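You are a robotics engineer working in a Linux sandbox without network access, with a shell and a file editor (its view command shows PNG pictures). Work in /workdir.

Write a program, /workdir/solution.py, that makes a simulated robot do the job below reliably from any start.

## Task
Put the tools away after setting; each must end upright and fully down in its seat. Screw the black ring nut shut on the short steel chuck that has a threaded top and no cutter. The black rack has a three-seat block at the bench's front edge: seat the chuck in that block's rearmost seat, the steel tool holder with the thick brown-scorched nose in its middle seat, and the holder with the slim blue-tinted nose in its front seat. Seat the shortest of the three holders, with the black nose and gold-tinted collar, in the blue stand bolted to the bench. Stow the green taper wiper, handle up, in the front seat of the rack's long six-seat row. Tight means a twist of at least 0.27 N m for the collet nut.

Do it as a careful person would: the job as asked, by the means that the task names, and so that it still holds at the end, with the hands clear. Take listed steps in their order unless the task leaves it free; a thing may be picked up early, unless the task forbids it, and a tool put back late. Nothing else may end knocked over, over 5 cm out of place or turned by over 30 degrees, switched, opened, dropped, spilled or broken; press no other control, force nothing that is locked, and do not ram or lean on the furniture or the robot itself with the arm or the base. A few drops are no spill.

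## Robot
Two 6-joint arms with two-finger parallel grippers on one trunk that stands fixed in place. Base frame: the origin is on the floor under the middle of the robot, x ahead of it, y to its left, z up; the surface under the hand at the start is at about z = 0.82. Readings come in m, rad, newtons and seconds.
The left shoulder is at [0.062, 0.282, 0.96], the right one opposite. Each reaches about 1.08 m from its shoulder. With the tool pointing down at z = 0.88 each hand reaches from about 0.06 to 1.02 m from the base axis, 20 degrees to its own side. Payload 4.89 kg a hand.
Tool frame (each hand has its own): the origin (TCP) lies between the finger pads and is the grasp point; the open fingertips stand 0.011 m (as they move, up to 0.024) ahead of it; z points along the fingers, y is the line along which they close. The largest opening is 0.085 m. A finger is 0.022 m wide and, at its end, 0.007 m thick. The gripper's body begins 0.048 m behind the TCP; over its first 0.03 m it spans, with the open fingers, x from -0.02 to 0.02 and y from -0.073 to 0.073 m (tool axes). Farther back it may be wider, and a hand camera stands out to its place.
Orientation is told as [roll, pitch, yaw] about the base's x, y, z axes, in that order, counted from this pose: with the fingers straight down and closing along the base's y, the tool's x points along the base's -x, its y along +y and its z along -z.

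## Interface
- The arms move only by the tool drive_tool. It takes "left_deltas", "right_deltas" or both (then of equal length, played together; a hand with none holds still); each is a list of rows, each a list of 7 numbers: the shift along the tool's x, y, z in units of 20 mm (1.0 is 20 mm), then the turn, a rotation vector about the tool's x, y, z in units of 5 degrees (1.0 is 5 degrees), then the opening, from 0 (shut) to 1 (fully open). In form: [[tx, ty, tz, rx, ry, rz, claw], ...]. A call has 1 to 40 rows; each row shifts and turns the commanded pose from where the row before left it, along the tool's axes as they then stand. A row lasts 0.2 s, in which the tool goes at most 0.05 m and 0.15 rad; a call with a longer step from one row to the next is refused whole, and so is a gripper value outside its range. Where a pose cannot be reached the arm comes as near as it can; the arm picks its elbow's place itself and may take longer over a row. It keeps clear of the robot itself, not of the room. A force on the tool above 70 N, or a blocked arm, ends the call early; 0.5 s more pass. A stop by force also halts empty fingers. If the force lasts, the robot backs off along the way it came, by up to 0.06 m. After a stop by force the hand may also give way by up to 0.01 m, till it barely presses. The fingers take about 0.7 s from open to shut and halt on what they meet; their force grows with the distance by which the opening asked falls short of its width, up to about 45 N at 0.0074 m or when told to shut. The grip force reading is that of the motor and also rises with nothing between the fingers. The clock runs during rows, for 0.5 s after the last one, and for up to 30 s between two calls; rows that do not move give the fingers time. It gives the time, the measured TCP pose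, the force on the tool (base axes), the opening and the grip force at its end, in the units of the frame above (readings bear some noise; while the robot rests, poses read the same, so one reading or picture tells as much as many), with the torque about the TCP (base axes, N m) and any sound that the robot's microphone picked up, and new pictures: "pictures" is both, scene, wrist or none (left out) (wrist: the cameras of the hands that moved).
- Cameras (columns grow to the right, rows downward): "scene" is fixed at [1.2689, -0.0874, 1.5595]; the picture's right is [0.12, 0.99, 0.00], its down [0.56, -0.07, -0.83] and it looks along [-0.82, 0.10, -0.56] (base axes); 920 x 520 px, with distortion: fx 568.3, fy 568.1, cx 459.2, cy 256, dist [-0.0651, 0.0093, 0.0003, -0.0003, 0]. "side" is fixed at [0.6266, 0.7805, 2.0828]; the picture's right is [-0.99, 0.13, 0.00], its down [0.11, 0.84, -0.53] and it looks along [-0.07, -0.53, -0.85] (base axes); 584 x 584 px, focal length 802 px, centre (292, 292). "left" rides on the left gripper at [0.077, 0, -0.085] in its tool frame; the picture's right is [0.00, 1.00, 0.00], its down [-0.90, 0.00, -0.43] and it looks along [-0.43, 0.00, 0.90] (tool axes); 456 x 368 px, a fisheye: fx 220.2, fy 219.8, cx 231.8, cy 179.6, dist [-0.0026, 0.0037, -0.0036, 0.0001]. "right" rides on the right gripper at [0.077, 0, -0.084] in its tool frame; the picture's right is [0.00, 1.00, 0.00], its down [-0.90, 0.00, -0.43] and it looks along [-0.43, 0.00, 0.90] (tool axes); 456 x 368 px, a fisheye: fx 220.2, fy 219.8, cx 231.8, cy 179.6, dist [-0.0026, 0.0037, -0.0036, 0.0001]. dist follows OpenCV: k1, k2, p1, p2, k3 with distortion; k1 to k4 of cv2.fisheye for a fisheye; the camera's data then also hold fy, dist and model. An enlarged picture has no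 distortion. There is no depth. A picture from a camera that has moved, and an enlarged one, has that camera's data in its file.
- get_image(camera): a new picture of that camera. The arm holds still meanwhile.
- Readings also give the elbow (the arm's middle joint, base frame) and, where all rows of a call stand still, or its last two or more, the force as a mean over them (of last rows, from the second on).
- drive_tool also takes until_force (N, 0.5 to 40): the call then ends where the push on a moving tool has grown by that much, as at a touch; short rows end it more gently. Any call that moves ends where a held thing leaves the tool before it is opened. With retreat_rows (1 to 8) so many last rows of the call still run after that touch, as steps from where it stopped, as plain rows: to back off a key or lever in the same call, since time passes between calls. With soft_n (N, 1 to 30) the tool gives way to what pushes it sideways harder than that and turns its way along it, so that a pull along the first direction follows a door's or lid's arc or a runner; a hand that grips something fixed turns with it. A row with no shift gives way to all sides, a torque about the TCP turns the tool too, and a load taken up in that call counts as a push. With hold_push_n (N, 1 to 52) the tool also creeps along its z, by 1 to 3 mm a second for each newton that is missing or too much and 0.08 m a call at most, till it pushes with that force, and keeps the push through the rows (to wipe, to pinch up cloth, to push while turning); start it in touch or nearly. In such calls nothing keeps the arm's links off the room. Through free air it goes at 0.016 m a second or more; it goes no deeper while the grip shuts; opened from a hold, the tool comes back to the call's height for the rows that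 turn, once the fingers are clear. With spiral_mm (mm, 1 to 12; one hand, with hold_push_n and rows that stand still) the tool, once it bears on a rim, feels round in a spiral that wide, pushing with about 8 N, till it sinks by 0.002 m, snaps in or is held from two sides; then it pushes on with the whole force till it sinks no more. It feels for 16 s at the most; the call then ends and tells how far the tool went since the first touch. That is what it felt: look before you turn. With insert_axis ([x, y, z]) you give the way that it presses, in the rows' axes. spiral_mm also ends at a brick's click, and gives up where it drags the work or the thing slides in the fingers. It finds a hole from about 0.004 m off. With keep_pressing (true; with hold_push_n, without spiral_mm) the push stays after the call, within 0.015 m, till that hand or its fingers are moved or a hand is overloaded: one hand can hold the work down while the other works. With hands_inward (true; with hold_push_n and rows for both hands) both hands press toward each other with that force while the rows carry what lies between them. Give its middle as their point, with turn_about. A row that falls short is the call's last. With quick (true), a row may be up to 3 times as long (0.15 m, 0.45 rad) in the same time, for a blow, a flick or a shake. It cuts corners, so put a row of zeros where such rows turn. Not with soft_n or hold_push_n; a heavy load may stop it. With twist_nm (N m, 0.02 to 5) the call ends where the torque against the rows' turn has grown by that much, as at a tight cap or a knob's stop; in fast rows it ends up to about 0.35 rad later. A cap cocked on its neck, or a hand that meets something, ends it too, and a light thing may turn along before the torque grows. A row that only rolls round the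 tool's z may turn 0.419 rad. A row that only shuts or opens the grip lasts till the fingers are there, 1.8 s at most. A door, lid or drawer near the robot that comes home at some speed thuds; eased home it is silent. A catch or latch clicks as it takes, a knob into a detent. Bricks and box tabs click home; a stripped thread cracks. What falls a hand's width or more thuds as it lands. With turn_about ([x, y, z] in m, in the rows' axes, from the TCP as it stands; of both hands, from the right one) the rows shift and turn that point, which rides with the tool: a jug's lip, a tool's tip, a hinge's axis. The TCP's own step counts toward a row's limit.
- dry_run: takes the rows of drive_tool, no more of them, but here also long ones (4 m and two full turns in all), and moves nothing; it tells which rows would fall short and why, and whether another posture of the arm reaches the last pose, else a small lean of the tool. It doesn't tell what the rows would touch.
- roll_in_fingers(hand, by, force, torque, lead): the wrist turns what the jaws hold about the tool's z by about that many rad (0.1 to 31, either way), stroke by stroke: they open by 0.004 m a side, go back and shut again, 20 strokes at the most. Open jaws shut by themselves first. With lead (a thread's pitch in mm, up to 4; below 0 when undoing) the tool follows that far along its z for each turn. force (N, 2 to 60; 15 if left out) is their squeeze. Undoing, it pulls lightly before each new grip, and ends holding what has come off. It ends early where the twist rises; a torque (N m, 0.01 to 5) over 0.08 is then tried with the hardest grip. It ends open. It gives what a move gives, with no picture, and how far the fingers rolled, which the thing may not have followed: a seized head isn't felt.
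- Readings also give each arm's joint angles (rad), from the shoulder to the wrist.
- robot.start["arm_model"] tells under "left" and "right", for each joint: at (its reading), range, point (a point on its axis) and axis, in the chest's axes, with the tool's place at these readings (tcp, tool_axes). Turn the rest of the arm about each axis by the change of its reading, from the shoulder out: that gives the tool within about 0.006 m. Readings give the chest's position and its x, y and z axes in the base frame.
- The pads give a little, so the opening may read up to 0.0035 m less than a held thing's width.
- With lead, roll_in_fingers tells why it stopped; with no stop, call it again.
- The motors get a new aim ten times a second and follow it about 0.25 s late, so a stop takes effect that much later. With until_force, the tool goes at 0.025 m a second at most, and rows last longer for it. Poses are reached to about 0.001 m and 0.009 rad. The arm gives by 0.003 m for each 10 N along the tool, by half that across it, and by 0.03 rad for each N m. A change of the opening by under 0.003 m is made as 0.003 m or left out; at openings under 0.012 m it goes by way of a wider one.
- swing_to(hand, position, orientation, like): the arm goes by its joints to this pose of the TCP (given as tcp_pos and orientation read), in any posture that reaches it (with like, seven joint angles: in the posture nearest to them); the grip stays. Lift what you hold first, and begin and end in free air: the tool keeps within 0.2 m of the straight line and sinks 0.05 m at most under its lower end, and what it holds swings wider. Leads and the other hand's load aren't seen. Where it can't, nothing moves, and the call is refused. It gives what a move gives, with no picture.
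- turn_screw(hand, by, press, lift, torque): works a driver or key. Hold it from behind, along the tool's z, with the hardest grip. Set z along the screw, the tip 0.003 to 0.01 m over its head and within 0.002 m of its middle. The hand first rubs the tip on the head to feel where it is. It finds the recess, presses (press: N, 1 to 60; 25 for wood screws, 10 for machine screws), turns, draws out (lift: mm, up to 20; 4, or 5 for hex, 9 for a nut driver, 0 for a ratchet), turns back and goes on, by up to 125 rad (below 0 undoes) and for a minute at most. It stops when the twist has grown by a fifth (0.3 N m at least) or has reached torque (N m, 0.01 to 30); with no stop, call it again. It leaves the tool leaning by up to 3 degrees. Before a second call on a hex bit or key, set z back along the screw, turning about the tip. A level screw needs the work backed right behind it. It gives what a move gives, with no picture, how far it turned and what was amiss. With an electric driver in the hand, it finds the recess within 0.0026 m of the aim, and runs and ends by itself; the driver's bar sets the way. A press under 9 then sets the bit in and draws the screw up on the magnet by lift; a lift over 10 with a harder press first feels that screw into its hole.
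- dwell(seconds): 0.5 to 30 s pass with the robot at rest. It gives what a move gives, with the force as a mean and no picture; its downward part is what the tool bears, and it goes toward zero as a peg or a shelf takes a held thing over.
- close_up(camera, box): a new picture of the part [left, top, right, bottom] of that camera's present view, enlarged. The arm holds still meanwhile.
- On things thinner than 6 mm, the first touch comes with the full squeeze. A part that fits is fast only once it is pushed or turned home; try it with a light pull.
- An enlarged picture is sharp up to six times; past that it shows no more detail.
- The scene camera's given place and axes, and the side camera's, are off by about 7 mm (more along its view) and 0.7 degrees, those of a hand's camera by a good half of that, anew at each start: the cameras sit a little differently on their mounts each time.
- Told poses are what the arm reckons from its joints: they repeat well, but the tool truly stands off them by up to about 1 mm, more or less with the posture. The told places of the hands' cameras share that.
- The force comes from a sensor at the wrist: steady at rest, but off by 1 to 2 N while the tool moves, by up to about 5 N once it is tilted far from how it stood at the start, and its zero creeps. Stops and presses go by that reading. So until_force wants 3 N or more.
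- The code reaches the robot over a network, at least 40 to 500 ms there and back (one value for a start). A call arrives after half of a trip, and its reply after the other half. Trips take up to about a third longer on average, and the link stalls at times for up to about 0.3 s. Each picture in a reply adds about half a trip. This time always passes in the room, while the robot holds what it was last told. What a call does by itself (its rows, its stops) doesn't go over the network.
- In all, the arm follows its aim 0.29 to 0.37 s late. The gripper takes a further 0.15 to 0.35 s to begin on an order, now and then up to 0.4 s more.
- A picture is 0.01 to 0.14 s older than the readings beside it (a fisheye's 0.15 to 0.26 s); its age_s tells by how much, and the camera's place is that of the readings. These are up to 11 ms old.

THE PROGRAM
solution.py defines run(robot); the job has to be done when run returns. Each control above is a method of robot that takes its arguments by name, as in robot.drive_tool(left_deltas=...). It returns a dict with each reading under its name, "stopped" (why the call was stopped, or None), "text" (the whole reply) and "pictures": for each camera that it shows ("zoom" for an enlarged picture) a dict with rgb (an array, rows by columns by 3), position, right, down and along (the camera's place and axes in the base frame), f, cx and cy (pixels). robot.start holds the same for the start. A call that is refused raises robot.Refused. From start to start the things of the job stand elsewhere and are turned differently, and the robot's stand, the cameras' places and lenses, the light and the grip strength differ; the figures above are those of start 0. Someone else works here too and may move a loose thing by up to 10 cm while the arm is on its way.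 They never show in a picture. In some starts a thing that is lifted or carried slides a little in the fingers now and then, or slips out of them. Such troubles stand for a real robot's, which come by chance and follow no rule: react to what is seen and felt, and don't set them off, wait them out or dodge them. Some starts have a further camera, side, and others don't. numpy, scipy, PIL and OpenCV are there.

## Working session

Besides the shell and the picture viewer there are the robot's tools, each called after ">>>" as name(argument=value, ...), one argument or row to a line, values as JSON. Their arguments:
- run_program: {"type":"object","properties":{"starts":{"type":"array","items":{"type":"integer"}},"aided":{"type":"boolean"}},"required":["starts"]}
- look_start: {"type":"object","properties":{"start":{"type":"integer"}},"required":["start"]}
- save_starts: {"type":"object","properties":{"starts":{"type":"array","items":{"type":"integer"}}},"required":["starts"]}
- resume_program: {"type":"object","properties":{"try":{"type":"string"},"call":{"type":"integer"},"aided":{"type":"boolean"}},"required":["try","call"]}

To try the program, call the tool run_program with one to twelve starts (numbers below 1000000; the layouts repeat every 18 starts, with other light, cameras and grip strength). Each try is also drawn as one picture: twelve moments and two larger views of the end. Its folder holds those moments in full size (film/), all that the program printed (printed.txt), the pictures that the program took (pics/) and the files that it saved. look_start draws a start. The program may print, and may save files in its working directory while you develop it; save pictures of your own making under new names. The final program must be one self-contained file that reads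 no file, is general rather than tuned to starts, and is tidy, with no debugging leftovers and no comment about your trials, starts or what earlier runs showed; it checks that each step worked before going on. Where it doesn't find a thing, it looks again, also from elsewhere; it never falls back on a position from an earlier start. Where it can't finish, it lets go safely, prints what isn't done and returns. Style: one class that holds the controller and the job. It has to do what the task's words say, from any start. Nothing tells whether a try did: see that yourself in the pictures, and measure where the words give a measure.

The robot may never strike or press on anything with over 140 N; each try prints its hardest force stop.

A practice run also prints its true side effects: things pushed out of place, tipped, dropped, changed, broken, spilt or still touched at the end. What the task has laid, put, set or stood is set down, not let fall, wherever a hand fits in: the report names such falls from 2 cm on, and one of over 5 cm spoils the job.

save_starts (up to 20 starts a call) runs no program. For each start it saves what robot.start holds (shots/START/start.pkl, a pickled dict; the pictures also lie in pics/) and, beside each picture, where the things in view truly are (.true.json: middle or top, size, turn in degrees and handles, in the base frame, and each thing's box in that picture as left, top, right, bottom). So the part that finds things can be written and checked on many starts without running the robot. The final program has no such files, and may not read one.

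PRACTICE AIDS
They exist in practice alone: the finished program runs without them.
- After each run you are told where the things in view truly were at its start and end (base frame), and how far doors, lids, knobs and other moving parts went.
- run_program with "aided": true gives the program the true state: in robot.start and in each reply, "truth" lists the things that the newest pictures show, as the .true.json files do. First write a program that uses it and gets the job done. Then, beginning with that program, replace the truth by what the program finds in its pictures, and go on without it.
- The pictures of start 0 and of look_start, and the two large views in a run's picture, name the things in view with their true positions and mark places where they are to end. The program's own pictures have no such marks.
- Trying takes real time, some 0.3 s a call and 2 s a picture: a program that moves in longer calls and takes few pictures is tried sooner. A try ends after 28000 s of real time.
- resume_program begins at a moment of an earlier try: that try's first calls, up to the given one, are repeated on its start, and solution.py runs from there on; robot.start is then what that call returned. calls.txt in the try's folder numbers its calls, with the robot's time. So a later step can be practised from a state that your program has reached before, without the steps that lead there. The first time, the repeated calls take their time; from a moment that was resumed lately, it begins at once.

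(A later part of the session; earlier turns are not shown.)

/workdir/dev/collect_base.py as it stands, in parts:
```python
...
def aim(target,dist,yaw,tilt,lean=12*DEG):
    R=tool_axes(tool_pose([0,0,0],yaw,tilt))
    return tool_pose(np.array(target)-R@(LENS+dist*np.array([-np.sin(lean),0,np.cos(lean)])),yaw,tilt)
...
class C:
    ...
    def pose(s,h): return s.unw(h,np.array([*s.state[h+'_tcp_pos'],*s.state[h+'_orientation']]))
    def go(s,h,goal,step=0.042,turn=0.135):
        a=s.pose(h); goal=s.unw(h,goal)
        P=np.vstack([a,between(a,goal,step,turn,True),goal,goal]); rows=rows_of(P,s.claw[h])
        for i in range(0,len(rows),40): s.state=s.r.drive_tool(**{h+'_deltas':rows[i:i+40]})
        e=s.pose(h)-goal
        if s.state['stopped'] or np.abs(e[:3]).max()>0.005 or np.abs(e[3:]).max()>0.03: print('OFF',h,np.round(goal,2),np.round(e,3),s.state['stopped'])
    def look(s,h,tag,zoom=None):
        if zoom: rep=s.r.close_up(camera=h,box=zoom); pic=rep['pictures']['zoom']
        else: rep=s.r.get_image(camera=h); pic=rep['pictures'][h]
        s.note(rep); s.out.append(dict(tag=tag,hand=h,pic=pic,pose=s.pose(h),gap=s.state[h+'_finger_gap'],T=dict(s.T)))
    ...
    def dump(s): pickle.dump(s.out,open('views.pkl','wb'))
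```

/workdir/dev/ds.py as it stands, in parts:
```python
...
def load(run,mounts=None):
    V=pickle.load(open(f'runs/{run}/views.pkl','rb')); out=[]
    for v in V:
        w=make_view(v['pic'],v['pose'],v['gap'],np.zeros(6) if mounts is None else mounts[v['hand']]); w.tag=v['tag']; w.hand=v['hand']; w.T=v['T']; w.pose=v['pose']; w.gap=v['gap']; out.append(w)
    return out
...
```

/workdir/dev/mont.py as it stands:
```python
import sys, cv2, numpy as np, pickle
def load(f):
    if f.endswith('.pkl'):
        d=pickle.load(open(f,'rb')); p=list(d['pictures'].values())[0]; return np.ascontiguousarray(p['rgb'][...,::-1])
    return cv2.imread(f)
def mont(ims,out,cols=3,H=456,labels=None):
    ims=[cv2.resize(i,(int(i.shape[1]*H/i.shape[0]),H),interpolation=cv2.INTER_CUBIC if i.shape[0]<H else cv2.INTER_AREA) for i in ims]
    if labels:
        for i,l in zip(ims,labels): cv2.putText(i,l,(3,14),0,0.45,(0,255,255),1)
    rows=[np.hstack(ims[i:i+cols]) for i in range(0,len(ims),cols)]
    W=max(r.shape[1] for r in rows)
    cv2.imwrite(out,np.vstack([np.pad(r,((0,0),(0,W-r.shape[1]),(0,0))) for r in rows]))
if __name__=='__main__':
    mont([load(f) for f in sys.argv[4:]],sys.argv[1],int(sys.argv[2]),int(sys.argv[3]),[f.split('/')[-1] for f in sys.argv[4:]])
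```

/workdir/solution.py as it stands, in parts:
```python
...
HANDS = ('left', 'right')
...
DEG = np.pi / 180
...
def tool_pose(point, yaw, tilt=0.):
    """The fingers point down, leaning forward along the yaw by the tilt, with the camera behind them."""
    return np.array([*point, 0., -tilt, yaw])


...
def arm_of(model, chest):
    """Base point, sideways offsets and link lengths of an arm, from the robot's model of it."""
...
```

```bash
cd /workdir; cut -c1-260 runs/010_start0/log.txt | sed -n '/survey/,$p' | head -110
```

```text
#39 survey brown 0.43 [ 0.522 -0.379  0.82 ] err [-0.9 -1.  -0. ] tilt 0.0 true 0
#39 survey wiper 0.57 [0.467 0.137 0.82 ] err [ 0.4 -1.3  0.5] tilt 0.0 true 0
#39 survey nut 0.39 [ 0.62  -0.102  0.82 ] err [-0.1 -1.9  0.1] tilt 0.0 true 0
#39 survey bare chuck 0.37 [0.721 0.118 0.833] err [ 0.9 -1.6 -0. ] tilt 0.0 true 0
#39 survey blue 0.41 [ 0.513 -0.163  0.82 ] err [-0.1 -1.6  0.5] tilt 0.0 true 0
#39 survey black 0.39 [0.546 0.006 0.82 ] err [ 0.5 -1.8 -0. ] tilt 0.0 true 0
   #40 t76 r 15  [0.3503, -0.4494, 1.25] [ 0.  -0.1  0.1] F [-0.2, 0.2, -0.2] T [-0.04, -0.02, 0.0] gap 0.0852 0.1 
   #41 t80 l 18  [0.7223, 0.1165, 1.0225] [ -0.3 -19.8   0.2] F [-0.2, 1.2, 0.6] T [-0.13, -0.04, -0.05] gap 0.0852 0.1 
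#42 look 18 look_around<measure_chuck
   #43 t85 l 22  [0.7184, 0.1172, 1.0222] [   0.   -20.  -149.4] F [0.1, 0.1, 0.4] T [-0.03, -0.01, -0.02] gap 0.0852 0.0 
#44 look 19 look_around<measure_chuck
#44 chuck err [ 0.7 -0.1  0.1] tilt 0.0 true 0
   #45 t89 l 14  [0.5997, -0.0515, 1.0334] [  0.2 -19.8 -67.8] F [-0.1, 0.7, 0.7] T [-0.06, -0.04, -0.02] gap 0.0852 0.1 
#46 look 20 look_around<locate
   #47 t93 l 13  [0.5651, -0.1083, 1.0342] [ -0.2 -19.8   7.1] F [0.0, 1.0, 0.2] T [-0.09, -0.02, -0.05] gap 0.0852 0.1 
#48 look 21 look_around<locate
#48 located nut [ 0.621 -0.1    0.82 ] [-0.007  0.002  1.   ] 0.34 err [ 0.7 -0.4  0.2] tilt 0.4 true 0
   #49 t95 l 1  [0.5651, -0.1083, 1.0343] [ -0.2 -19.8   7. ] F [0.3, 0.9, 0.4] T [-0.08, 0.02, -0.04] gap 0.0684 0.1 
   #50 t98 l 9  [0.62, -0.1, 0.9416] [  0.4  -0.7 -19.9] F [0.2, 0.3, 0.4] T [-0.06, 0.01, 0.0] gap 0.0684 0.0 
#51 look 22 recheck<recheck
#51 recheck nut [-0.5  0.5 -0. ] err [0.1 0.1 0.2] tilt 0.4 true 0
   #52 t100 l 5  [0.6201, -0.1003, 0.887] [ -0.2  -0.4 -20.4] F [-0.1, 0.4, 0.5] T [-0.06, -0.03, 0.01] gap 0.0684 0.2 
#53 look 23 recheck<recheck
#53 recheck nut [-0.1 -0.  -0. ] err [0.  0.  0.1] tilt 0.4 true 0
   #54 t103 l 12 {'until_force': 7} [0.6196, -0.1004, 0.843] [ -0.2  -0.3 -19.9] F [-0.2, 0.3, 0.6] T [-0.05, -0.04, 0.0] gap 0.0684 0.1 
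   #55 t104 l 2  [0.6208, -0.0998, 0.8422] [  0.3  -0.2 -19.9] F [0.1, 0.3, 0.6] T [-0.05, -0.01, 0.0] gap 0.0684 0.0 
   #56 t105 l 2  [0.6196, -0.0997, 0.8423] [ -0.1  -0.9 -19.9] F [0.2, 0.1, 0.6] T [-0.01, 0.01, 0.0] gap 0.0684 0.1 
   #57 t106 l 2  [0.62, -0.1005, 0.8417] [  0.3  -0.2 -19.9] F [0.0, 0.5, 0.5] T [-0.08, -0.02, 0.0] gap 0.0684 0.0 
   #58 t109 l 1  [0.6201, -0.1004, 0.8418] [  0.2  -0.2 -20.1] F [0.0, 0.9, 0.7] T [-0.12, -0.03, 0.01] gap 0.0492 44.0 
   #59 t111 l 6  [0.6202, -0.1009, 0.8617] [  0.3  -0.2 -20.1] F [0.3, 0.5, -1.1] T [-0.08, 0.02, 0.0] gap 0.0492 44.5 
   #60 t119 l 39  [0.7202, 0.1209, 1.0226] [  0.2   0.3 146.2] F [0.4, 0.3, -1.5] T [-0.03, 0.03, 0.01] gap 0.0492 43.9 
   #61 t121 l 6  [0.7207, 0.1206, 0.9721] [  0.2   0.3 146.2] F [0.2, 0.5, -0.6] T [-0.08, 0.01, 0.01] gap 0.0492 43.9 
#62 look 24 look_at_held<look_at_held
#62 held nut shift [-0.6 -0.4  1.8] turn 0.8 err [-0.2 -0.  -2.4] tilt 0.8 true 0
   #63 t123 l 4  [0.7198, 0.1196, 0.9612] [  0.4   0.9 146.2] F [0.2, 0.8, -0.9] T [-0.11, 0.0, 0.02] gap 0.0492 44.0 
   #64 t124 l 2  [0.7206, 0.1195, 0.9606] [  0.2   1.4 146.2] F [-0.1, -0.1, -0.7] T [0.01, -0.03, 0.02] gap 0.0492 44.2 
   #65 t126 l 16 {'until_force': 5} [0.7211, 0.1198, 0.9524] [  0.2   1.4 146.2] F [0.2, 0.5, 0.5] T [-0.1, -0.02, 0.01] gap 0.0492 43.6 stopped in row 7 (left hand): the force on the tool changed by as much as was asked; the c
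   #66 t130 l 2 {'hold_push_n': 10, 'spiral_mm': 3} [0.7193, 0.1203, 0.9408] [ -0.3   1.7 146.9] F [-0.3, -0.1, 1.4] T [-0.07, -0.01, 0.01] gap 0.0485 40.9 stopped in row 2 (left hand): it sank and bears again, or is held from two sides; the comm
   #67 t135 l 17 {'hold_push_n': 12, 'twist_nm': 0.14} [0.7195, 0.1202, 0.9385] [   0.8    1.3 -173.8] F [-1.5, 0.7, 8.9] T [-0.13, 0.18, 0.06] gap 0.0485 41.2 
   #68 t137 l 1  [0.7195, 0.1203, 0.9385] [   0.8    1.3 -173.8] F [-0.4, 0.5, 1.0] T [-0.06, -0.06, 0.01] gap 0.0641 0.1 
   #69 t138 l 2  [0.7197, 0.121, 0.9377] [   0.1    0.4 -173.8] F [0.2, 0.4, 0.6] T [-0.08, 0.01, 0.0] gap 0.0641 0.0 
   #70 t147 l 40  [0.7198, 0.1208, 0.9417] [  0.1  -0.1 138.4] F [0.5, 0.4, 0.1] T [-0.05, 0.06, 0.0] gap 0.0641 0.0 
   #71 t148 l 3  [0.7199, 0.1208, 0.9417] [  0.1  -0.1 146.1] F [0.3, 0.2, 0.3] T [-0.04, 0.02, 0.0] gap 0.0641 0.1 
   #72 t149 l 2  [0.7201, 0.1206, 0.9376] [  0.1  -0.1 146.6] F [0.1, 0.8, 0.8] T [-0.11, 0.0, 0.01] gap 0.0641 0.1 
   #73 t151 l 1  [0.7199, 0.1201, 0.9378] [  0.2  -0.2 146.5] F [0.2, 0.9, 0.6] T [-0.32, 0.07, 0.01] gap 0.0497 43.8 
   #74 t155 l 17 {'hold_push_n': 12, 'twist_nm': 0.14} [0.7197, 0.1199, 0.9365] [   0.1    0.  -173.7] F [-1.5, -1.7, 10.9] T [-0.01, 0.1, 0.05] gap 0.0497 43.9 
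   #75 t157 l 1  [0.7197, 0.1199, 0.9365] [   0.1   -0.1 -173.9] F [0.1, 0.6, 0.5] T [-0.1, 0.01, 0.0] gap 0.0641 0.1 
   #76 t159 l 2  [0.7198, 0.1211, 0.9365] [  -0.4    0.1 -173.9] F [-0.1, 0.3, 0.6] T [-0.05, -0.03, 0.0] gap 0.0641 0.0 
   #77 t167 l 40  [0.7205, 0.1212, 0.9405] [  0.1   0.2 138.1] F [0.0, 0.3, 0.4] T [-0.04, -0.01, 0.0] gap 0.0641 0.0 
   #78 t169 l 3  [0.7205, 0.1211, 0.9404] [  0.1   0.2 145.9] F [0.2, 0.3, 0.6] T [-0.04, 0.03, -0.01] gap 0.0641 0.1 
   #79 t170 l 2  [0.7195, 0.1214, 0.9384] [  0.4  -0.2 146.4] F [0.2, 0.5, 0.8] T [-0.06, 0.02, 0.01] gap 0.0641 0.0 
   #80 t171 l 2  [0.7202, 0.1204, 0.9381] [ -0.3   0.  146.4] F [0.3, 0.8, 0.8] T [-0.13, 0.03, 0.01] gap 0.0641 0.1 
   #81 t173 l 1  [0.72, 0.12, 0.9384] [ -0.2   0.  146.4] F [-0.1, 0.7, 0.6] T [-0.13, 0.0, 0.0] gap 0.0497 43.9 
   #82 t175 l 17 {'hold_push_n': 12, 'twist_nm': 0.14} [0.7198, 0.1201, 0.9375] [-0.3  0.  85.1] F [-0.5, -0.1, 0.9] T [-0.1, -0.04, -0.09] gap 0.0497 43.1 stopped in row 5 (left hand): the torque grew by the amount asked; the commanded pose is n
   #83 t176 l 1  [0.7207, 0.1196, 0.9379] [-0.3  0.  85.1] F [-0.1, 0.7, 0.5] T [-0.11, -0.02, 0.01] gap 0.0641 0.1 
   #84 t177 l 2  [0.7194, 0.1209, 0.923] [-0.3  0.  85.1] F [0.1, 0.8, 1.0] T [-0.11, 0.0, 0.01] gap 0.0641 0.0 
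   #85 t180 l 11  [0.7195, 0.1206, 0.9213] [  0.3  -0.2 146.5] F [0.1, 0.3, 0.6] T [-0.05, 0.0, 0.0] gap 0.0641 0.1 
   #86 t181 l 2  [0.7204, 0.1204, 0.9185] [ -0.1  -0.4 146.5] F [-0.1, 0.5, 0.7] T [-0.08, -0.03, 0.01] gap 0.0641 0.0 
   #87 t182 l 2  [0.7199, 0.1204, 0.9177] [  0.1   0.3 146. ] F [0.3, 0.3, 0.8] T [-0.06, 0.03, 0.01] gap 0.0641 0.1 
   #88 t185 l 1  [0.7198, 0.1203, 0.9178] [  0.1   0.3 145.9] F [-0.1, 0.5, 1.4] T [-0.02, 0.05, 0.01] gap 0.0492 44.5 
   #89 t187 l 10 {'hold_push_n': 42} [0.7205, 0.1198, 0.9122] [  0.    0.7 145.6] F [-4.1, 0.7, 40.4] T [-0.07, 0.3, -0.18] gap 0.0487 44.7 
   #90 t188 l 40 {'hold_push_n': 42, 'twist_nm': 0.45} [0.7207, 0.1197, 0.9122] [  0.    0.7 145.3] F [-3.7, 1.1, 4.5] T [-0.16, -0.09, -0.07] gap 0.0487 44.2 stopped in row 3 (left hand): the torque grew by the amount asked; the commanded pose is n
#90 turned 702.2743694918499 twist -0.08 stopped in row 3 (left hand): the torque grew by the amount asked; the commanded pose is now the measured one
   #91 t190 l 1  [0.7218, 0.1196, 0.9113] [  0.    0.7 145.3] F [-0.1, 0.9, 0.4] T [-0.15, -0.01, 0.01] gap 0.066 0.2 
   #92 t192 l 6  [0.7197, 0.1206, 1.0186] [ -0.1  -0.1 145.3] F [0.1, 0.4, 0.7] T [-0.06, 0.01, 0.01] gap 0.066 0.0 
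#93 look 25 screw_nut<attempt
   #94 t194 l 1  [0.7197, 0.1206, 1.0186] [ -0.1  -0.1 145.3] F [0.4, 0.7, 0.2] T [-0.1, 0.04, 0.0] gap 0.0739 0.1 
   #95 t199 l 23  [0.6943, 0.1202, 1.0208] [ -0.2 -15.3   0.4] F [0.7, 1.1, 0.6] T [-0.14, 0.08, -0.03] gap 0.0739 0.1 
#96 look 26 recheck<recheck
#96 recheck chuck [ 0.5  0.1 -0. ] err [ 0.4  0.2 -0.3] tilt 0.0 true 0
   #97 t201 l 5  [0.709, 0.1201, 0.967] [ -0.2 -14.8  -0.1] F [0.3, 0.8, 0.6] T [-0.1, 0.06, -0.01] gap 0.0739 0.0 
#98 look 27 recheck<recheck
#98 recheck chuck [-0.1  0.2 -0. ] err [ 0.3  0.4 -0.4] tilt 0.0 true 0
   #99 t204 l 12 {'until_force': 7} [0.72, 0.1197, 0.9239] [  0.4 -14.8  -0.2] F [0.4, 1.0, 0.9] T [-0.12, 0.07, -0.01] gap 0.0739 0.0 
   #100 t206 l 2  [0.721, 0.1205, 0.9241] [ -0.2 -15.3  -0.1] F [0.3, 1.0, 0.8] T [-0.13, 0.04, -0.03] gap 0.0739 0.0 
   #101 t208 l 1  [0.721, 0.12, 0.9243] [ -0.3 -15.3   0.1] F [-0.4, -1.8, 0.6] T [-0.12, -0.02, 0.0] gap 0.0497 44.3 
   #102 t211 l 10  [0.7218, 0.1212, 0.9749] [ -0.3 -15.2   0. ] F [0.5, 0.4, -9.9] T [-0.05, 0.05, -0.01] gap 0.0497 44.2 
   #103 t216 l 23  [0.6525, 0.3162, 1.153] [ -0.3 -15.2   0. ] F [0.0, 0.0, -9.6] T [0.02, -0.01, 0.0] gap 0.0497 43.6 
#104 look 28 look_at_held<look_at_held
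#104 held chuck shift [-0.   0.5  0.6] turn 0.5 err [ 1.3 -0.3 -1.2] tilt 0.7 true 0
   #105 t218 l 4  [0.6535, 0.3165, 1.1409] [ -0.4 -15.7   0. ] F [-0.2, 0.6, -9.5] T [-0.06, -0.03, -0.01] gap 0.0497 43.9 
   #106 t222 l 15 {'until_force': 14} [0.6539, 0.3167, 1.0993] [ -0.3 -15.7   0. ] F [0.9, 0.6, -6.9] T [-0.08, 0.0, -0.05] gap 0.0497 44.0 stopped in row 14 (left hand): the force on the tool changed by as much as was asked; the 
   #107 t223 l 1  [0.6538, 0.3168, 1.0995] [ -0.3 -15.8   0. ] F [0.3, 1.1, 0.9] T [-0.13, 0.04, -0.04] gap 0.0737 0.0 
   #108 t225 l 8  [0.6257, 0.3165, 1.1951] [ -0.3 -15.8   0. ] F [-0.2, 1.0, 0.2] T [-0.12, -0.04, -0.05] gap 0.0737 0.1 
#109 look 29 stow<<lambda>
#109 seated chuck True 0.44 [ 0.4 -0.3 -1.7] err [ 1.8 -0.4 -1.9] tilt 0.5 true 0
#109 chuck None
   #110 t229 l 11  [0.3992, 0.519, 1.3307] [ 0.  -0.1  0.1] F [0.5, 0.0, 0.3] T [-0.01, 0.06, 0.0] gap 0.0737 0.1 
   #111 t232 r 12  [0.4835, -0.3404, 1.1101] [  0.  -20.3 -44.9] F [1.3, -0.4, -0.5] T [0.01, 0.16, -0.02] gap 0.0852 0.0 
#112 look 30 look_around<locate
   #113 t236 r 16  [0.4916, -0.4236, 1.1086] [  0.4 -20.1  54.8] F [-0.6, 0.0, 0.3] T [-0.03, -0.09, -0.02] gap 0.0852 0.0 
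#114 look 31 look_around<locate
#114 located brown [ 0.524 -0.379  0.819] [-0.007 -0.001  1.   ] 0.42 err [ 0.5 -1.1 -0.5] tilt 0.4 true 0
   #115 t238 r 1  [0.4916, -0.4236, 1.1086] [  0.4 -20.1  54.8] F [-0.5, 0.2, 0.2] T [-0.04, -0.07, -0.02] gap 0.0545 0.0 
   #116 t243 r 21  [0.4849, -0.3158, 0.9929] [  0.6 -45.4 -60. ] F [3.0, -0.1, -1.1] T [-0.1, 0.27, -0.25] gap 0.0545 0.0 
#117 look 32 recheck<recheck
#117 recheck brown [-0.5 -0.8  0. ] err [-0.1 -1.9 -0.5] tilt 0.4 true 0
   #118 t245 r 5  [0.505, -0.3504, 0.9537] [  0.4 -45.1 -60.5] F [2.8, 0.2, -1.0] T [-0.09, 0.27, -0.25] gap 0.0545 0.1 
#119 look 33 recheck<recheck
#119 recheck brown [ 0.2 -0.1  0. ] err [ 0.2 -2.  -0.5] tilt 0.4 true 0
   #120 t248 r 12 {'until_force': 7} [0.5225, -0.3765, 0.9227] [  0.4 -45.1 -60.6] F [2.8, 0.3, -1.3] T [-0.15, 0.25, -0.24] gap 0.0545 0.1 
   #121 t250 r 2  [0.521, -0.3774, 0.9227] [  0.4 -45.1 -60. ] F [2.8, 0.2, -1.3] T [-0.13, 0.25, -0.24] gap 0.0545 0.0 
   #122 t252 r 1  [0.5215, -0.3774, 0.9229] [  0.5 -45.2 -60.1] F [5.0, 1.0, -0.4] T [-0.12, 0.23, -0.2] gap 0.0324 45.3 
   #123 t254 r 6  [0.5212, -0.3782, 0.9417] [  0.7 -45.2 -60.2] F [2.7, 0.1, -12.3] T [-0.11, 0.26, -0.24] gap 0.0324 44.9 
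   #124 t258 r 14  [0.5211, -0.378, 1.1855] [  0.7 -45.2 -60.2] F [3.2, -0.6, -12.6] T [-0.05, 0.29, -0.24] gap 0.0324 44.7 
   #125 t266 r 38  [0.5475, 0.3078, 1.1663] [ -0.2 -45.   40.3] F [0.3, -0.6, -10.1] T [-0.03, 0.09, 0.08] gap 0.0324 44.7 
#126 look 34 look_at_held<look_at_held
#126 held brown shift [ 0.1 -0.5 -1.3] turn 0.7 err [-0.5 -0.9 -0.3] tilt 0.7 true 0
   #127 t268 r 4  [0.5483, 0.3106, 1.1518] [  0.3 -44.7  39.9] F [0.1, -0.8, -10.7] T [0.01, 0.02, 0.08] gap 0.0324 44.6 
   #128 t272 r 15 {'until_force': 14} [0.5484, 0.3103, 1.1108] [  0.3 -44.7  40. ] F [-0.2, 0.4, -5.5] T [0.01, 0.06, 0.15] gap 0.0324 44.8 stopped in row 15 (right hand): the force on the tool changed by as much as was asked; the
```

```bash
cd /workdir; cut -c1-260 runs/010_start3/log.txt | grep -v '^   #' | sed -n '/survey/,$p' | head -70; cat dev/ds.py dev/dsm.py; cat dev/collect_base.py
```

```text
#37 survey blue 0.42 [ 0.527 -0.121  0.82 ] err [0.8 0.6 0.5] tilt 0.0 true 0
#37 survey brown 0.42 [ 0.509 -0.265  0.82 ] err [-0.   0.4 -0. ] tilt 0.0 true 0
#37 survey black 0.40 [0.537 0.003 0.82 ] err [ 1.6  0.5 -0. ] tilt 0.0 true 0
#37 survey nut 0.42 [ 0.621 -0.1    0.82 ] err [0.7 0.5 0.1] tilt 0.0 true 0
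#37 survey wiper 0.56 [0.577 0.124 0.82 ] err [1.2 1.2 0.5] tilt 0.0 true 0
#37 survey bare chuck 0.39 [0.722 0.121 0.833] err [ 1.6  0.9 -0. ] tilt 0.0 true 0
#40 look 17 look_around<measure_chuck
#42 look 18 look_around<measure_chuck
#42 chuck err [-0.7 -0.5 -0.1] tilt 0.0 true 0
#44 look 19 look_around<locate
#46 look 20 look_around<locate
#46 located nut [ 0.619 -0.101  0.82 ] [-0.001  0.002  1.   ] 0.48 err [-1.  -0.8  0.2] tilt 0.1 true 0
#49 look 21 recheck<recheck
#49 recheck nut [-0.2  0.2 -0. ] err [-1.2 -0.5  0.1] tilt 0.1 true 0
#51 look 22 recheck<recheck
#51 recheck nut [ 0.5  0.3 -0. ] err [-0.7 -0.3  0.1] tilt 0.1 true 0
#59 look 23 look_at_held<look_at_held
#59 held nut shift [-1.6  0.8  0.1] turn 0.6 err [-0.7 -0.9  0.2] tilt 0.6 true 0
#87 turned 709.4363419309852 twist -0.18 stopped in row 3 (left hand): the torque grew by the amount asked; the commanded pose is now the measured one
#90 look 24 screw_nut<attempt
#93 look 25 recheck<recheck
#93 MISHAP the chuck has moved
#98 look 26 recheck<recheck
#98 recheck chuck [ 1.3 -0.2 -0. ] err [ 0.  -0.3 -0.3] tilt 0.0 true 0
#102 look 27 recheck<recheck
#102 MISHAP the chuck has moved
#107 look 28 recheck<recheck
#107 recheck chuck [ 0.1  0.2 -0. ] err [ 0.1 -0.1 -0.3] tilt 0.0 true 0
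#109 look 29 recheck<recheck
#109 MISHAP the chuck has moved
#114 look 30 recheck<recheck
#114 recheck chuck [-0.  -0.2 -0. ] err [ 0.  -0.2 -0.3] tilt 0.0 true 0
#117 look 31 recheck<recheck
#117 MISHAP the chuck has moved
#122 look 32 recheck<recheck
#122 recheck chuck [-0.   0.2 -0. ] err [-0.   0.  -0.3] tilt 0.0 true 0
#124 look 33 recheck<recheck
#124 MISHAP the chuck has moved
#129 look 34 recheck<recheck
#129 recheck chuck [-0.1 -0.3 -0. ] err [-0.1 -0.3 -0.3] tilt 0.0 true 0
#131 look 35 recheck<recheck
#131 MISHAP the chuck has moved
#133 chuck the chuck has moved
#136 look 36 look_around<locate
#138 look 37 look_around<locate
#138 located brown [ 0.51  -0.263  0.819] [-0.001 -0.012  1.   ] 0.37 err [ 0.7  1.1 -0.6] tilt 0.7 true 0
#142 look 38 recheck<recheck
#142 recheck brown [-1.  -2.1 -0. ] err [-0.3 -1.  -0.6] tilt 0.7 true 0
#144 look 39 recheck<recheck
#144 recheck brown [-0.3  0.4  0. ] err [-0.6 -0.6 -0.6] tilt 0.7 true 0
#150 look 40 look_at_held<look_at_held
#150 held brown shift [-1.1 -0.9  2.2] turn 1.6 err [-0.4 -0.4 -1. ] tilt 1.6 true 1
#157 look 41 stow<<lambda>
#157 seated brown False 0.42 [-1.2 -1.8 -1.2] err [ 0.2 -1.4 -1.6] tilt 0.5 true 0
#159 look 42 look_around<locate
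#161 look 43 look_around<locate
#161 located brown [0.55  0.312 1.008] [-0.021 -0.007  1.   ] 0.37 err [-0.5 -0.6  0.2] tilt 1.3 true 0
#164 look 44 recheck<recheck
#164 recheck brown [-0.8  0.5 -0.3] err [-0.5 -0.8 -0.1] tilt 1.1 true 0
#166 look 45 recheck<recheck
#166 recheck brown [-0.3  0.5 -0.7] err [-0.5 -0.6 -0.8] tilt 1.2 true 0
#171 look 46 look_at_held<look_at_held
#171 held brown shift [ 0.5 -0.3 -0.6] turn 0.7 err [-1.2 -0.2 -0.3] tilt 0.4 true 1
#177 look 47 stow<<lambda>
#177 seated brown True 0.39 [-2.1 -0.  -0.6] err [ 0.6  0.9 -1.1] tilt 0.5 true 0
#177 brown None
#180 look 48 look_around<locate
#182 look 49 look_around<locate
#182 located blue [ 0.527 -0.121  0.82 ] [ 0.002 -0.006  1.   ] 0.45 err [1.1 0.7 0.5] tilt 0.4 true 0
#185 look 50 recheck<recheck
import pickle,sys,time,glob
sys.path.insert(0,'dev')
from mont import mont
exec(''.join(open(f).read() for f in sorted(glob.glob('src/[a-d]_*.py'))))
def load(run,mounts=None):
    V=pickle.load(open(f'runs/{run}/views.pkl','rb')); out=[]
    for v in V:
        w=make_view(v['pic'],v['pose'],v['gap'],np.zeros(6) if mounts is None else mounts[v['hand']]); w.tag=v['tag']; w.hand=v['hand']; w.T=v['T']; w.pose=v['pose']; w.gap=v['gap']; out.append(w)
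    return out
def tr(T,n,z): t=T[n]; return np.array([*t.get('centre',t.get('top'))[:2],z])
def draw(view,items,k=2,mask=False,crop=None):
    im=view.rgb[...,::-1].copy()
    im=(255*(im/255)**0.7).astype('u1')
    if mask: im[view.free<0.5,2]=120
    im=cv2.resize(im,None,fx=k,fy=k,interpolation=cv2.INTER_CUBIC)
    allp=[]
    for body,foot,axis in items:
        frame,out,up=facing_frame(view,foot,axis)
        e=outline(body,out,up,6/k*np.hypot(out,up)/view.focal[0]); px,_=edge_pixels(view,foot,frame,e); allp.append(px)
        for p,w in zip(px,e[:,6]):
            q=((p+.5)*k-.5); cv2.circle(im,(int(q[0]*16),int(q[1]*16)),10,(0,255,0) if w>0.5 else (0,200,255),-1,cv2.LINE_AA,4)
    if crop:
        P=np.vstack(allp); c=(P.min(0)+P.max(0))/2*k; r=max((P.max(0)-P.min(0)).max()*k*0.6,20)
        im=cv2.getRectSubPix(im,(int(2*r),int(2*r)),tuple(map(float,c)))
    return im
RUNS=[f'008_start{s}' for s in (0,1,2,7,11,14,17,30)]
import sys,pickle,numpy as np
sys.path.insert(0,'dev')
from mont import mont
V=pickle.load(open(sys.argv[1]+'/views.pkl','rb'))
tags=sys.argv[4:]
V=[v for v in V if not tags or v['tag'] in tags]
mont([np.ascontiguousarray(v['pic']['rgb'][...,::-1]) for v in V],'tmp/m.png',int(sys.argv[2]),int(sys.argv[3]),[v['tag']+' '+v['hand'][0] for v in V])

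import pickle
LENS=np.array([0.077,0,-0.085])
def aim(target,dist,yaw,tilt,lean=12*DEG):
    R=tool_axes(tool_pose([0,0,0],yaw,tilt))
    return tool_pose(np.array(target)-R@(LENS+dist*np.array([-np.sin(lean),0,np.cos(lean)])),yaw,tilt)
KIND={0.174:'brown',0.185:'blue',0.154:'black'}
NAMES={'collet nut':'nut','collet chuck':'chuck','taper wiper':'wiper','assembly stand':'stand'}
class C:
    def __init__(s,robot):
        s.r=robot; s.state=robot.start; s.claw=dict(left=1.,right=1.); s.T={}; s.out=[]
        s.arms={h:arm_of(s.state['arm_model'][h],np.array(s.state['chest position'])) for h in HANDS}; s.note(s.state)
    def note(s,rep):
        for t in rep['truth']:
            n=t['name']; n=KIND.get(max(t['size']),n) if n=='tool holder' else NAMES.get(n,n)
            s.T[n]=t
    def at(s,n,z): t=s.T[n]; return np.array([*t.get('centre',t.get('top'))[:2],z])
    def unw(s,h,p):
        az=posture(s.arms[h],p[None])[0][0]; return np.r_[p[:5],az+wrap(p[5]-az)]
    def pose(s,h): return s.unw(h,np.array([*s.state[h+'_tcp_pos'],*s.state[h+'_orientation']]))
    def go(s,h,goal,step=0.042,turn=0.135):
        a=s.pose(h); goal=s.unw(h,goal)
        P=np.vstack([a,between(a,goal,step,turn,True),goal,goal]); rows=rows_of(P,s.claw[h])
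        for i in range(0,len(rows),40): s.state=s.r.drive_tool(**{h+'_deltas':rows[i:i+40]})
        e=s.pose(h)-goal
        if s.state['stopped'] or np.abs(e[:3]).max()>0.005 or np.abs(e[3:]).max()>0.03: print('OFF',h,np.round(goal,2),np.round(e,3),s.state['stopped'])
    def look(s,h,tag,zoom=None):
        if zoom: rep=s.r.close_up(camera=h,box=zoom); pic=rep['pictures']['zoom']
        else: rep=s.r.get_image(camera=h); pic=rep['pictures'][h]
        s.note(rep); s.out.append(dict(tag=tag,hand=h,pic=pic,pose=s.pose(h),gap=s.state[h+'_finger_gap'],T=dict(s.T)))
    def view(s,h,target,dist,dyaw,tilt,tag,zoom=None):
        b=s.arms[h].base; d=target-b; az=np.arctan2(d[1],d[0])
        p=aim(target,dist,az+dyaw*DEG,tilt*DEG)
        for i in range(30):
            if posture(s.arms[h],p[None])[1][0]>0.02: break
            p=shifted(p,-0.02*heading(az))
        s.go(h,p); s.look(h,tag)
        if zoom: s.look(h,tag+'z',zoom)
    def park(s,h): s.go(h,tool_pose([0.40,0.52,1.33] if h=='left' else [0.35,-0.45,1.25],0))
    def dump(s): pickle.dump(s.out,open('views.pkl','wb'))
```

```bash
cd /workdir; ls runs; ls runs/010_start0 runs/010_start0/film; python -c "
import pickle
V=pickle.load(open('runs/010_start0/views.pkl','rb'))
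for i in (19,24,25,29):
    for k in ('nut','chuck'): print(i,V[i]['T'][k])
"; tail -5 runs/010_start0/printed.txt; cat dev/e4.py | head -100
```

```text
002_start0
003_start0
004_start0
005_start0
006_start1
006_start2
006_start3
006_start4
006_start5
006_start6
007_start1
008_start0
008_start1
008_start11
008_start14
008_start17
008_start2
008_start30
008_start7
009_start0
009_start13
010_start0
010_start3
runs/010_start0:
calls.txt
film
film.png
log.txt
pics
printed.txt
solution.py
views.pkl
world.pkl

runs/010_start0/film:
00_0s.png
01_19s.png
02_51s.png
03_67s.png
04_93s.png
05_126s.png
06_155s.png
07_199s.png
08_236s.png
09_284s.png
10_353s.png
11_407s.png
19 {'name': 'collet nut', 'centre': [0.62, -0.1, 0.831], 'size': [0.05, 0.05, 0.022], 'yaw': -90.0, 'tilt': 0, 'foot_top_z': [0.82, 0.842]}
19 {'name': 'collet chuck', 'centre': [0.72, 0.12, 0.882], 'size': [0.063, 0.063, 0.098], 'yaw': -90.0, 'tilt': 0, 'foot_top_z': [0.833, 0.931]}
24 {'name': 'collet nut', 'centre': [0.721, 0.121, 0.962], 'size': [0.05, 0.05, 0.022], 'yaw': 76.0, 'tilt': 0, 'foot_top_z': [0.95, 0.973]}
24 {'name': 'collet chuck', 'centre': [0.72, 0.12, 0.882], 'size': [0.063, 0.063, 0.098], 'yaw': -90.0, 'tilt': 0, 'foot_top_z': [0.833, 0.931]}
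25 {'name': 'collet nut', 'centre': [0.721, 0.12, 0.928], 'size': [0.05, 0.05, 0.022], 'yaw': 92.0, 'tilt': 0, 'foot_top_z': [0.917, 0.939]}
25 {'name': 'collet chuck', 'centre': [0.721, 0.12, 0.882], 'size': [0.063, 0.063, 0.098], 'yaw': -88.0, 'tilt': 0, 'foot_top_z': [0.833, 0.931]}
29 {'name': 'collet nut', 'centre': [0.653, 0.317, 1.103], 'size': [0.05, 0.05, 0.022], 'yaw': 93.0, 'tilt': 0, 'foot_top_z': [1.092, 1.114]}
29 {'name': 'collet chuck', 'centre': [0.653, 0.317, 1.057], 'size': [0.063, 0.063, 0.098], 'yaw': -88.0, 'tilt': 0, 'foot_top_z': [1.008, 1.106]}
#90 turned 702.27 twist -0.08 stopped in row 3 (left hand): the torque grew by the amount asked; the
KIND={0.174:'brown',0.185:'blue',0.154:'black'}
GRIP={'brown':0.103,'blue':0.120,'black':0.086}
class A(Dev):
    def see(s,cam,tag=None):
        rep=s.r.get_image(camera=cam)
        if tag: s.save(tag,rep)
        s.note(rep)
    def note(s,rep):
        for t in rep['truth']:
            n=t['name']
            if n=='tool holder': n=KIND.get(max(t['size']),'holder%s'%t['size'])
            old=s.T.get(n); s.T[n]=t
            if 'centre' in t and (old is None or old!=t) and ('mill' not in n and 'tube' not in n or old is not None): print('     T',n,t['centre'],t['size'],t['yaw'],t['tilt'],t['foot_top_z'])
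    def xy(s,n): t=s.T[n]; return np.array(t.get('centre',t.get('top'))[:2])
    def fine(s,h,p,R=None,**k):
        s.move(h,p,R,**k)
        for i in range(2):
            q,Q=s.pose(h)
            if np.linalg.norm(q-p)<0.001 and (R is None or Rot.from_matrix(Q.T@R).magnitude()<0.008): break
            s.move(h,p,R)
    def show(s,h,tag,p=None):
        l=s.last
        print(tag,h[0],'t',l['clock'],l[h+'_tcp_pos'],'' if p is None else np.round((np.array(l[h+'_tcp_pos'])-p)*1000,1),l[h+'_orientation'],'F',l[h+'_contact_force'],'T',l[h+'_wrist_torque'],'gap',l[h+'_finger_gap'],l[h+'_grasp_force'],l['stopped'] or '',[ (k,v) for k,v in l.items() if 'sound' in k or 'heard' in k] or '')
    def carry(s,h,name,dest,z0,z1,zfree,R1):
        p,R=s.pose(h)
        s.move(h,p+[0,0,0.02]); s.see(h)
        s.move(h,[p[0],p[1],zfree]); s.see(h,name+'_up')
        s.move(h,[*dest,zfree],R1); s.see(h)
        if s.last[h+'_finger_gap']<0.005:
            print('LOST',name,s.last['text']); s.see('scene',name+'_lost'); return False
        s.fine(h,np.array([*dest,z1+0.04]),R1); s.see(h,name+'_over')
        s.move(h,[*dest,z1-0.015],step=0.004,until_force=14); s.see(h,name+'_in')
        s.grip(h,0.8); s.see(h)
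        p,R=s.pose(h); s.move(h,p-R[:,2]*0.09); s.see(h,name+'_done')
        return True
def run(robot):
    d=A(robot); d.T={}; d.note(robot.start)
    d.move('right',[0.35,-0.45,1.25],tool(0,0))
    h='left'; st=d.xy('assembly stand')
    nut=st+[-0.1,-0.22]
    d.move(h,[*nut,1.05],tool(130,0)); d.see(h); nut=d.xy('collet nut')
    d.claw[h]=0.75
    d.fine(h,np.array([*nut,0.90]),tool(130,0)); d.see(h)
    if np.linalg.norm(nut-d.xy('collet nut'))>0.003:
        print('MOVED'); nut=d.xy('collet nut'); d.move(h,[*d.pose(h)[0][:2],1.05]); d.move(h,[*nut,1.05]); d.move(h,[*nut,0.9])
    d.move(h,[*nut,0.843],until_force=8)
    d.grip(h,0)
    d.move(h,[*nut,0.87]); d.see(h)
    d.move(h,[*nut,1.05]); d.see(h)
    d.move(h,[*st,1.05],tool(120,0)); d.see(h)
    if d.last[h+'_finger_gap']<0.03: print('LOST nut'); d.see('scene','nutlost'); return
    d.fine(h,np.array([*st,0.965]),tool(120,0)); d.see(h)
    d.move(h,[*st,0.935],step=0.002,until_force=5); d.see(h)
    for i in range(5):
        d.drive(h,[[0,0,0,0,0,4,0]]*14,hold_push_n=12,twist_nm=0.14); d.show(h,'stroke'); d.see(h)
        stop=d.last['stopped']
        d.grip(h,0.75)
        d.move(h,[*st,0.938])
        n=int(round((2.6-d.last[h+'_joint angles'][6])/np.radians(20)))
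        d.drive(h,[[0,0,0,0,0,-4,0.75]]*n); d.fine(h,np.array([*st,0.938]))
        d.grip(h,0)
        if stop: break
    d.drive(h,[[0,0,0,0,0,0,0]]*8+[[0,0,0,0,0,1,0]]*8,hold_push_n=28); d.show(h,'tight'); d.see(h)
    d.grip(h,0.75); d.move(h,[*st,0.934],tool(40,0)); d.fine(h,np.array([*st,0.934]),tool(40,0)); d.grip(h,0)
    d.carry(h,'chuck',d.xy('rack seat 3'),0.934,0.934+0.15,1.16,tool(0,0))
    d.move(h,[0.40,0.50,1.3],tool(0,0))
    h='right'
    for name,seat in (('brown','rack seat 2'),('blue','rack seat 1'),('black','assembly stand')):
        R=tool(0,45); g=0.82+GRIP[name]
        d.claw[h]=0.8
        for i in range(3):
            xy=d.xy(name); p=np.array([*xy,g])
            d.move(h,p-R[:,2]*0.2,R); d.see(h)
            d.move(h,p-R[:,2]*0.08,R); d.see(h,name+'_pre')
            if np.linalg.norm(xy-d.xy(name))<0.003: break
            print('MOVED'); d.move(h,p-R[:,2]*0.2,R)
        d.fine(h,p-R[:,2]*0.004,R,step=0.02); d.grip(h,0); d.see(h,name+'_grip')
        dest=d.xy(seat); yaw=np.degrees(np.arctan2(dest[1]+0.42,dest[0]-0.06))
        if name=='black' and np.linalg.norm(d.xy('taper wiper')-dest+0.125*np.array([np.cos(np.radians(yaw)),np.sin(np.radians(yaw))]))<0.05: yaw=-10
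        R1=tool(yaw,45)
        z1=GRIP[name]+(0.833 if name=='black' else 0.983)
        ok=d.carry(h,name,dest-R1[:2,2]*0.004,g,z1+0.003,GRIP[name]+(1.0 if name=='black' else 1.05),R1)
        p,R=d.pose(h); d.move(h,[p[0]-0.05,p[1]-0.15,1.2],tool(0,45))
    d.move(h,[0.35,-0.45,1.25],tool(0,0))
    h='left'; d.claw[h]=0.7
    for i in range(3):
        xy=d.xy('taper wiper')
        d.move(h,[*xy,1.25],tool(90,0)); d.move(h,[*xy,0.97],tool(90,0)); d.see(h)
        if np.linalg.norm(xy-d.xy('taper wiper'))<0.003: break
        print('MOVED'); d.move(h,[*xy,1.25])
    d.move(h,[*xy,0.912],until_force=8); d.grip(h,0)
    d.carry(h,'wiper',d.xy('rack seat 7'),0.912,0.912+0.16,1.3,tool(0,0))
    d.see('scene')
```

```bash
cd /workdir; cat > dev/x1.py <<'EOF'
def show(s,tag):
    s.look('left',tag); l=s.state; n,c=s.T['nut'],s.T['chuck']
    print(tag,l['left_tcp_pos'][2],round(np.degrees(l['left_orientation'][2]),1),'Fz',l['left_contact_force'][2],'Tz',l['left_wrist_torque'][2],'gap',l['left_finger_gap'],'nut',n['yaw'],n['foot_top_z'][0],'chuck',c['yaw'],(l['stopped'] or '')[:40])
def dr(s,rows,**o): s.state=s.r.drive_tool(left_deltas=rows,**o)
def run(robot):
    s=C.__new__(C); s.r=robot; s.state=robot.start; s.claw=dict(left=0.,right=1.); s.T={}; s.out=[]
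    import pickle
    st=ST
    s.arms={h:arm_of(st['arm_model'][h],np.array(st['chest position'])) for h in HANDS}
    show(s,'gripped')
    P=np.array([0.72,0.12,0.9])
    s.go('right',tool_pose([0.5,-0.1,1.1],0.5,60*DEG))
    s.go('right',aim(P,0.22,55*DEG,45*DEG))
    Z=[0,0,0,0,0,0,0]
    dr(s,[Z]*10,hold_push_n=42,keep_pressing=True); show(s,'pushed')
    s.look('right','side'); s.look('right','sidez',[150,40,310,170])
    for i in range(6):
        dr(s,[[0,0,0,0,0,0.2,0]]+[Z]*3,hold_push_n=42,keep_pressing=True); show(s,'t%d'%i)
    dr(s,[[0,0,0,0,0,0.4,0]]*5+[Z]*3,hold_push_n=42,keep_pressing=True); show(s,'t+10')
    s.claw['left']=0.75; dr(s,[[0,0,0,0,0,0,0.75]])
    p=s.pose('left'); p[2]=0.935; p[5]-=60*DEG; s.go('left',p); s.go('left',p)
    s.claw['left']=0; dr(s,[Z])
    dr(s,[Z]*10,hold_push_n=27,keep_pressing=True); show(s,'pushed')
    for i in range(8):
        dr(s,[[0,0,0,0,0,-0.2,0]]+[Z]*3,hold_push_n=27,keep_pressing=True); show(s,'u%d'%i)
    dr(s,[[0,0,0,0,0,-0.4,0]]*5+[Z]*3,hold_push_n=27,keep_pressing=True); show(s,'u+10')
    s.dump()
EOF
python - <<'EOF'
import pickle
st=pickle.load(open('shots/0/start.pkl','rb'))
import numpy as np
def tl(x):
    if isinstance(x,dict): return {k:tl(v) for k,v in x.items()}
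    if isinstance(x,(list,tuple,np.ndarray)): return [tl(v) for v in x]
    return float(x) if not isinstance(x,str) else x
open('dev/st0.py','w').write('\nST=%r\n'%{'arm_model':tl(st['arm_model']),'chest position':tl(st['chest position'])})
EOF
cat src/[a-b]_*.py dev/collect_base.py dev/st0.py dev/x1.py > solution.py; sed -n 86,92p runs/010_start0/calls.txt | cut -c1-200
```

```text
86 181.2 s drive_tool
87 182.4 s drive_tool
88 184.6 s drive_tool
89 187.3 s drive_tool
90 188.5 s drive_tool
91 189.8 s drive_tool
92 191.8 s drive_tool
```

>>> resume_program(
  try="010_start0",
  call=88,
  aided=true,
)

```text
start 0: the program ran to its end; ended at 237 s after 45 calls; force stops 0; side effects: chuck is still touched; chuck/cap is still touched; picture: runs/011_start0/film.png
truly, at the start (base frame, m): collet chuck middle [0.72, 0.12, 0.882], turned -90.0 degrees; taper wiper middle [0.467, 0.138, 0.873], turned 21.0 degrees; rack seat 7 top [0.47, 0.455, 1.008], turned -90.0 degrees; rack seat 3 top [0.654, 0.317, 1.008], turned -90.0 degrees; tool holder middle [0.523, -0.378, 0.907], turned 161.0 degrees; rack seat 2 top [0.549, 0.311, 1.008], turned -90.0 degrees; tool holder middle [0.513, -0.161, 0.912], turned 80.0 degrees; rack seat 1 top [0.462, 0.303, 1.008], turned -90.0 degrees; tool holder middle [0.546, 0.008, 0.897], turned 134.0 degrees; assembly stand top [0.72, 0.12, 0.832], turned -90.0 degrees
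truly, at the end (base frame, m): collet chuck middle [0.72, 0.119, 0.882], turned -108.0 degrees; taper wiper middle [0.467, 0.138, 0.873], turned 21.0 degrees; rack seat 7 top [0.47, 0.455, 1.008], turned -90.0 degrees; rack seat 3 top [0.654, 0.317, 1.008], turned -90.0 degrees; tool holder middle [0.523, -0.378, 0.907], turned 161.0 degrees; rack seat 2 top [0.549, 0.311, 1.008], turned -90.0 degrees; tool holder middle [0.513, -0.161, 0.912], turned 80.0 degrees; rack seat 1 top [0.462, 0.303, 1.008], turned -90.0 degrees; tool holder middle [0.546, 0.008, 0.897], turned 134.0 degrees; assembly stand top [0.72, 0.12, 0.832], turned -90.0 degrees; collet nut middle [0.72, 0.119, 0.927], turned 74.0 degrees; 12 mm end mill middle [0.72, -0.023, 0.869], turned -90.0 degrees; 12 mm end mill middle [0.72, -0.061, 0.869], turned -70.0 degrees; worn 12 mm end mill middle [0.781, -0.046, 0.826], turned -4.0 degrees; end mill block middle [0.72, -0.08, 0.838], turned -90.0 degrees; 12 mm end mill middle [0.72, -0.099, 0.869], turned -50.0 degrees
gripped 0.9178 145.9 Fz 1.4 Tz 0.01 gap 0.0492 nut 92.0 0.917 chuck -88.0 
pushed 0.9123 145.6 Fz 42.2 Tz -0.18 gap 0.0492 nut 93.0 0.916 chuck -88.0 
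t0 0.9123 145.6 Fz 40.1 Tz 0.24 gap 0.0492 nut 93.0 0.916 chuck -88.0 
t1 0.9123 145.0 Fz 42.6 Tz 0.54 gap 0.0492 nut 92.0 0.916 chuck -88.0 
t2 0.9123 143.9 Fz 42.3 Tz 0.56 gap 0.0492 nut 91.0 0.916 chuck -89.0 
t3 0.9122 143.0 Fz 42.2 Tz 0.56 gap 0.0492 nut 90.0 0.916 chuck -90.0 
t4 0.9122 141.8 Fz 41.8 Tz 0.56 gap 0.0492 nut 89.0 0.916 chuck -91.0 
t5 0.9122 141.3 Fz 42.4 Tz 0.57 gap 0.0492 nut 88.0 0.916 chuck -92.0 
t+10 0.9124 131.2 Fz 42.0 Tz 0.55 gap 0.0492 nut 78.0 0.916 chuck -102.0 
OFF left [ 0.72  0.12  0.94 -0.    0.01  1.23] [ 0.001  0.005 -0.026  0.053  0.     0.35 ] stopped in row 7 (left hand): the held thing left the tool; the commanded pose is now the measured one
OFF left [ 0.72  0.12  0.94 -0.    0.01  1.23] [ 0.003  0.005 -0.007  0.041 -0.02   0.055] None
pushed 0.9158 74.7 Fz 22.5 Tz 2.38 gap 0.0487 nut 63.0 0.917 chuck -115.0 
u0 0.9138 75.3 Fz 25.3 Tz 2.29 gap 0.0485 nut 62.0 0.916 chuck -115.0 
u1 0.9136 75.8 Fz 27.5 Tz 1.91 gap 0.048 nut 63.0 0.916 chuck -115.0 
u2 0.9136 75.9 Fz 27.4 Tz 1.66 gap 0.048 nut 63.0 0.916 chuck -115.0 
u3 0.9136 76.7 Fz 27.2 Tz 1.51 gap 0.048 nut 63.0 0.916 chuck -114.0 
u4 0.9133 77.7 Fz 27.4 Tz 1.38 gap 0.048 nut 64.0 0.916 chuck -113.0 
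u5 0.9133 78.4 Fz 26.2 Tz 1.14 gap 0.048 nut 65.0 0.916 chuck -112.0 
u6 0.9132 79.0 Fz 28.2 Tz 1.08 gap 0.048 nut 65.0 0.916 chuck -112.0 
u7 0.9131 79.8 Fz 26.7 Tz 0.98 gap 0.048 nut 66.0 0.916 chuck -112.0 
u+10 0.9126 88.6 Fz 25.7 Tz 0.3 gap 0.048 nut 74.0 0.916 chuck -108.0
```

```bash
cd /workdir; python dev/dsm.py runs/011_start0 2 700 side sidez
```

```text
(no output)
```

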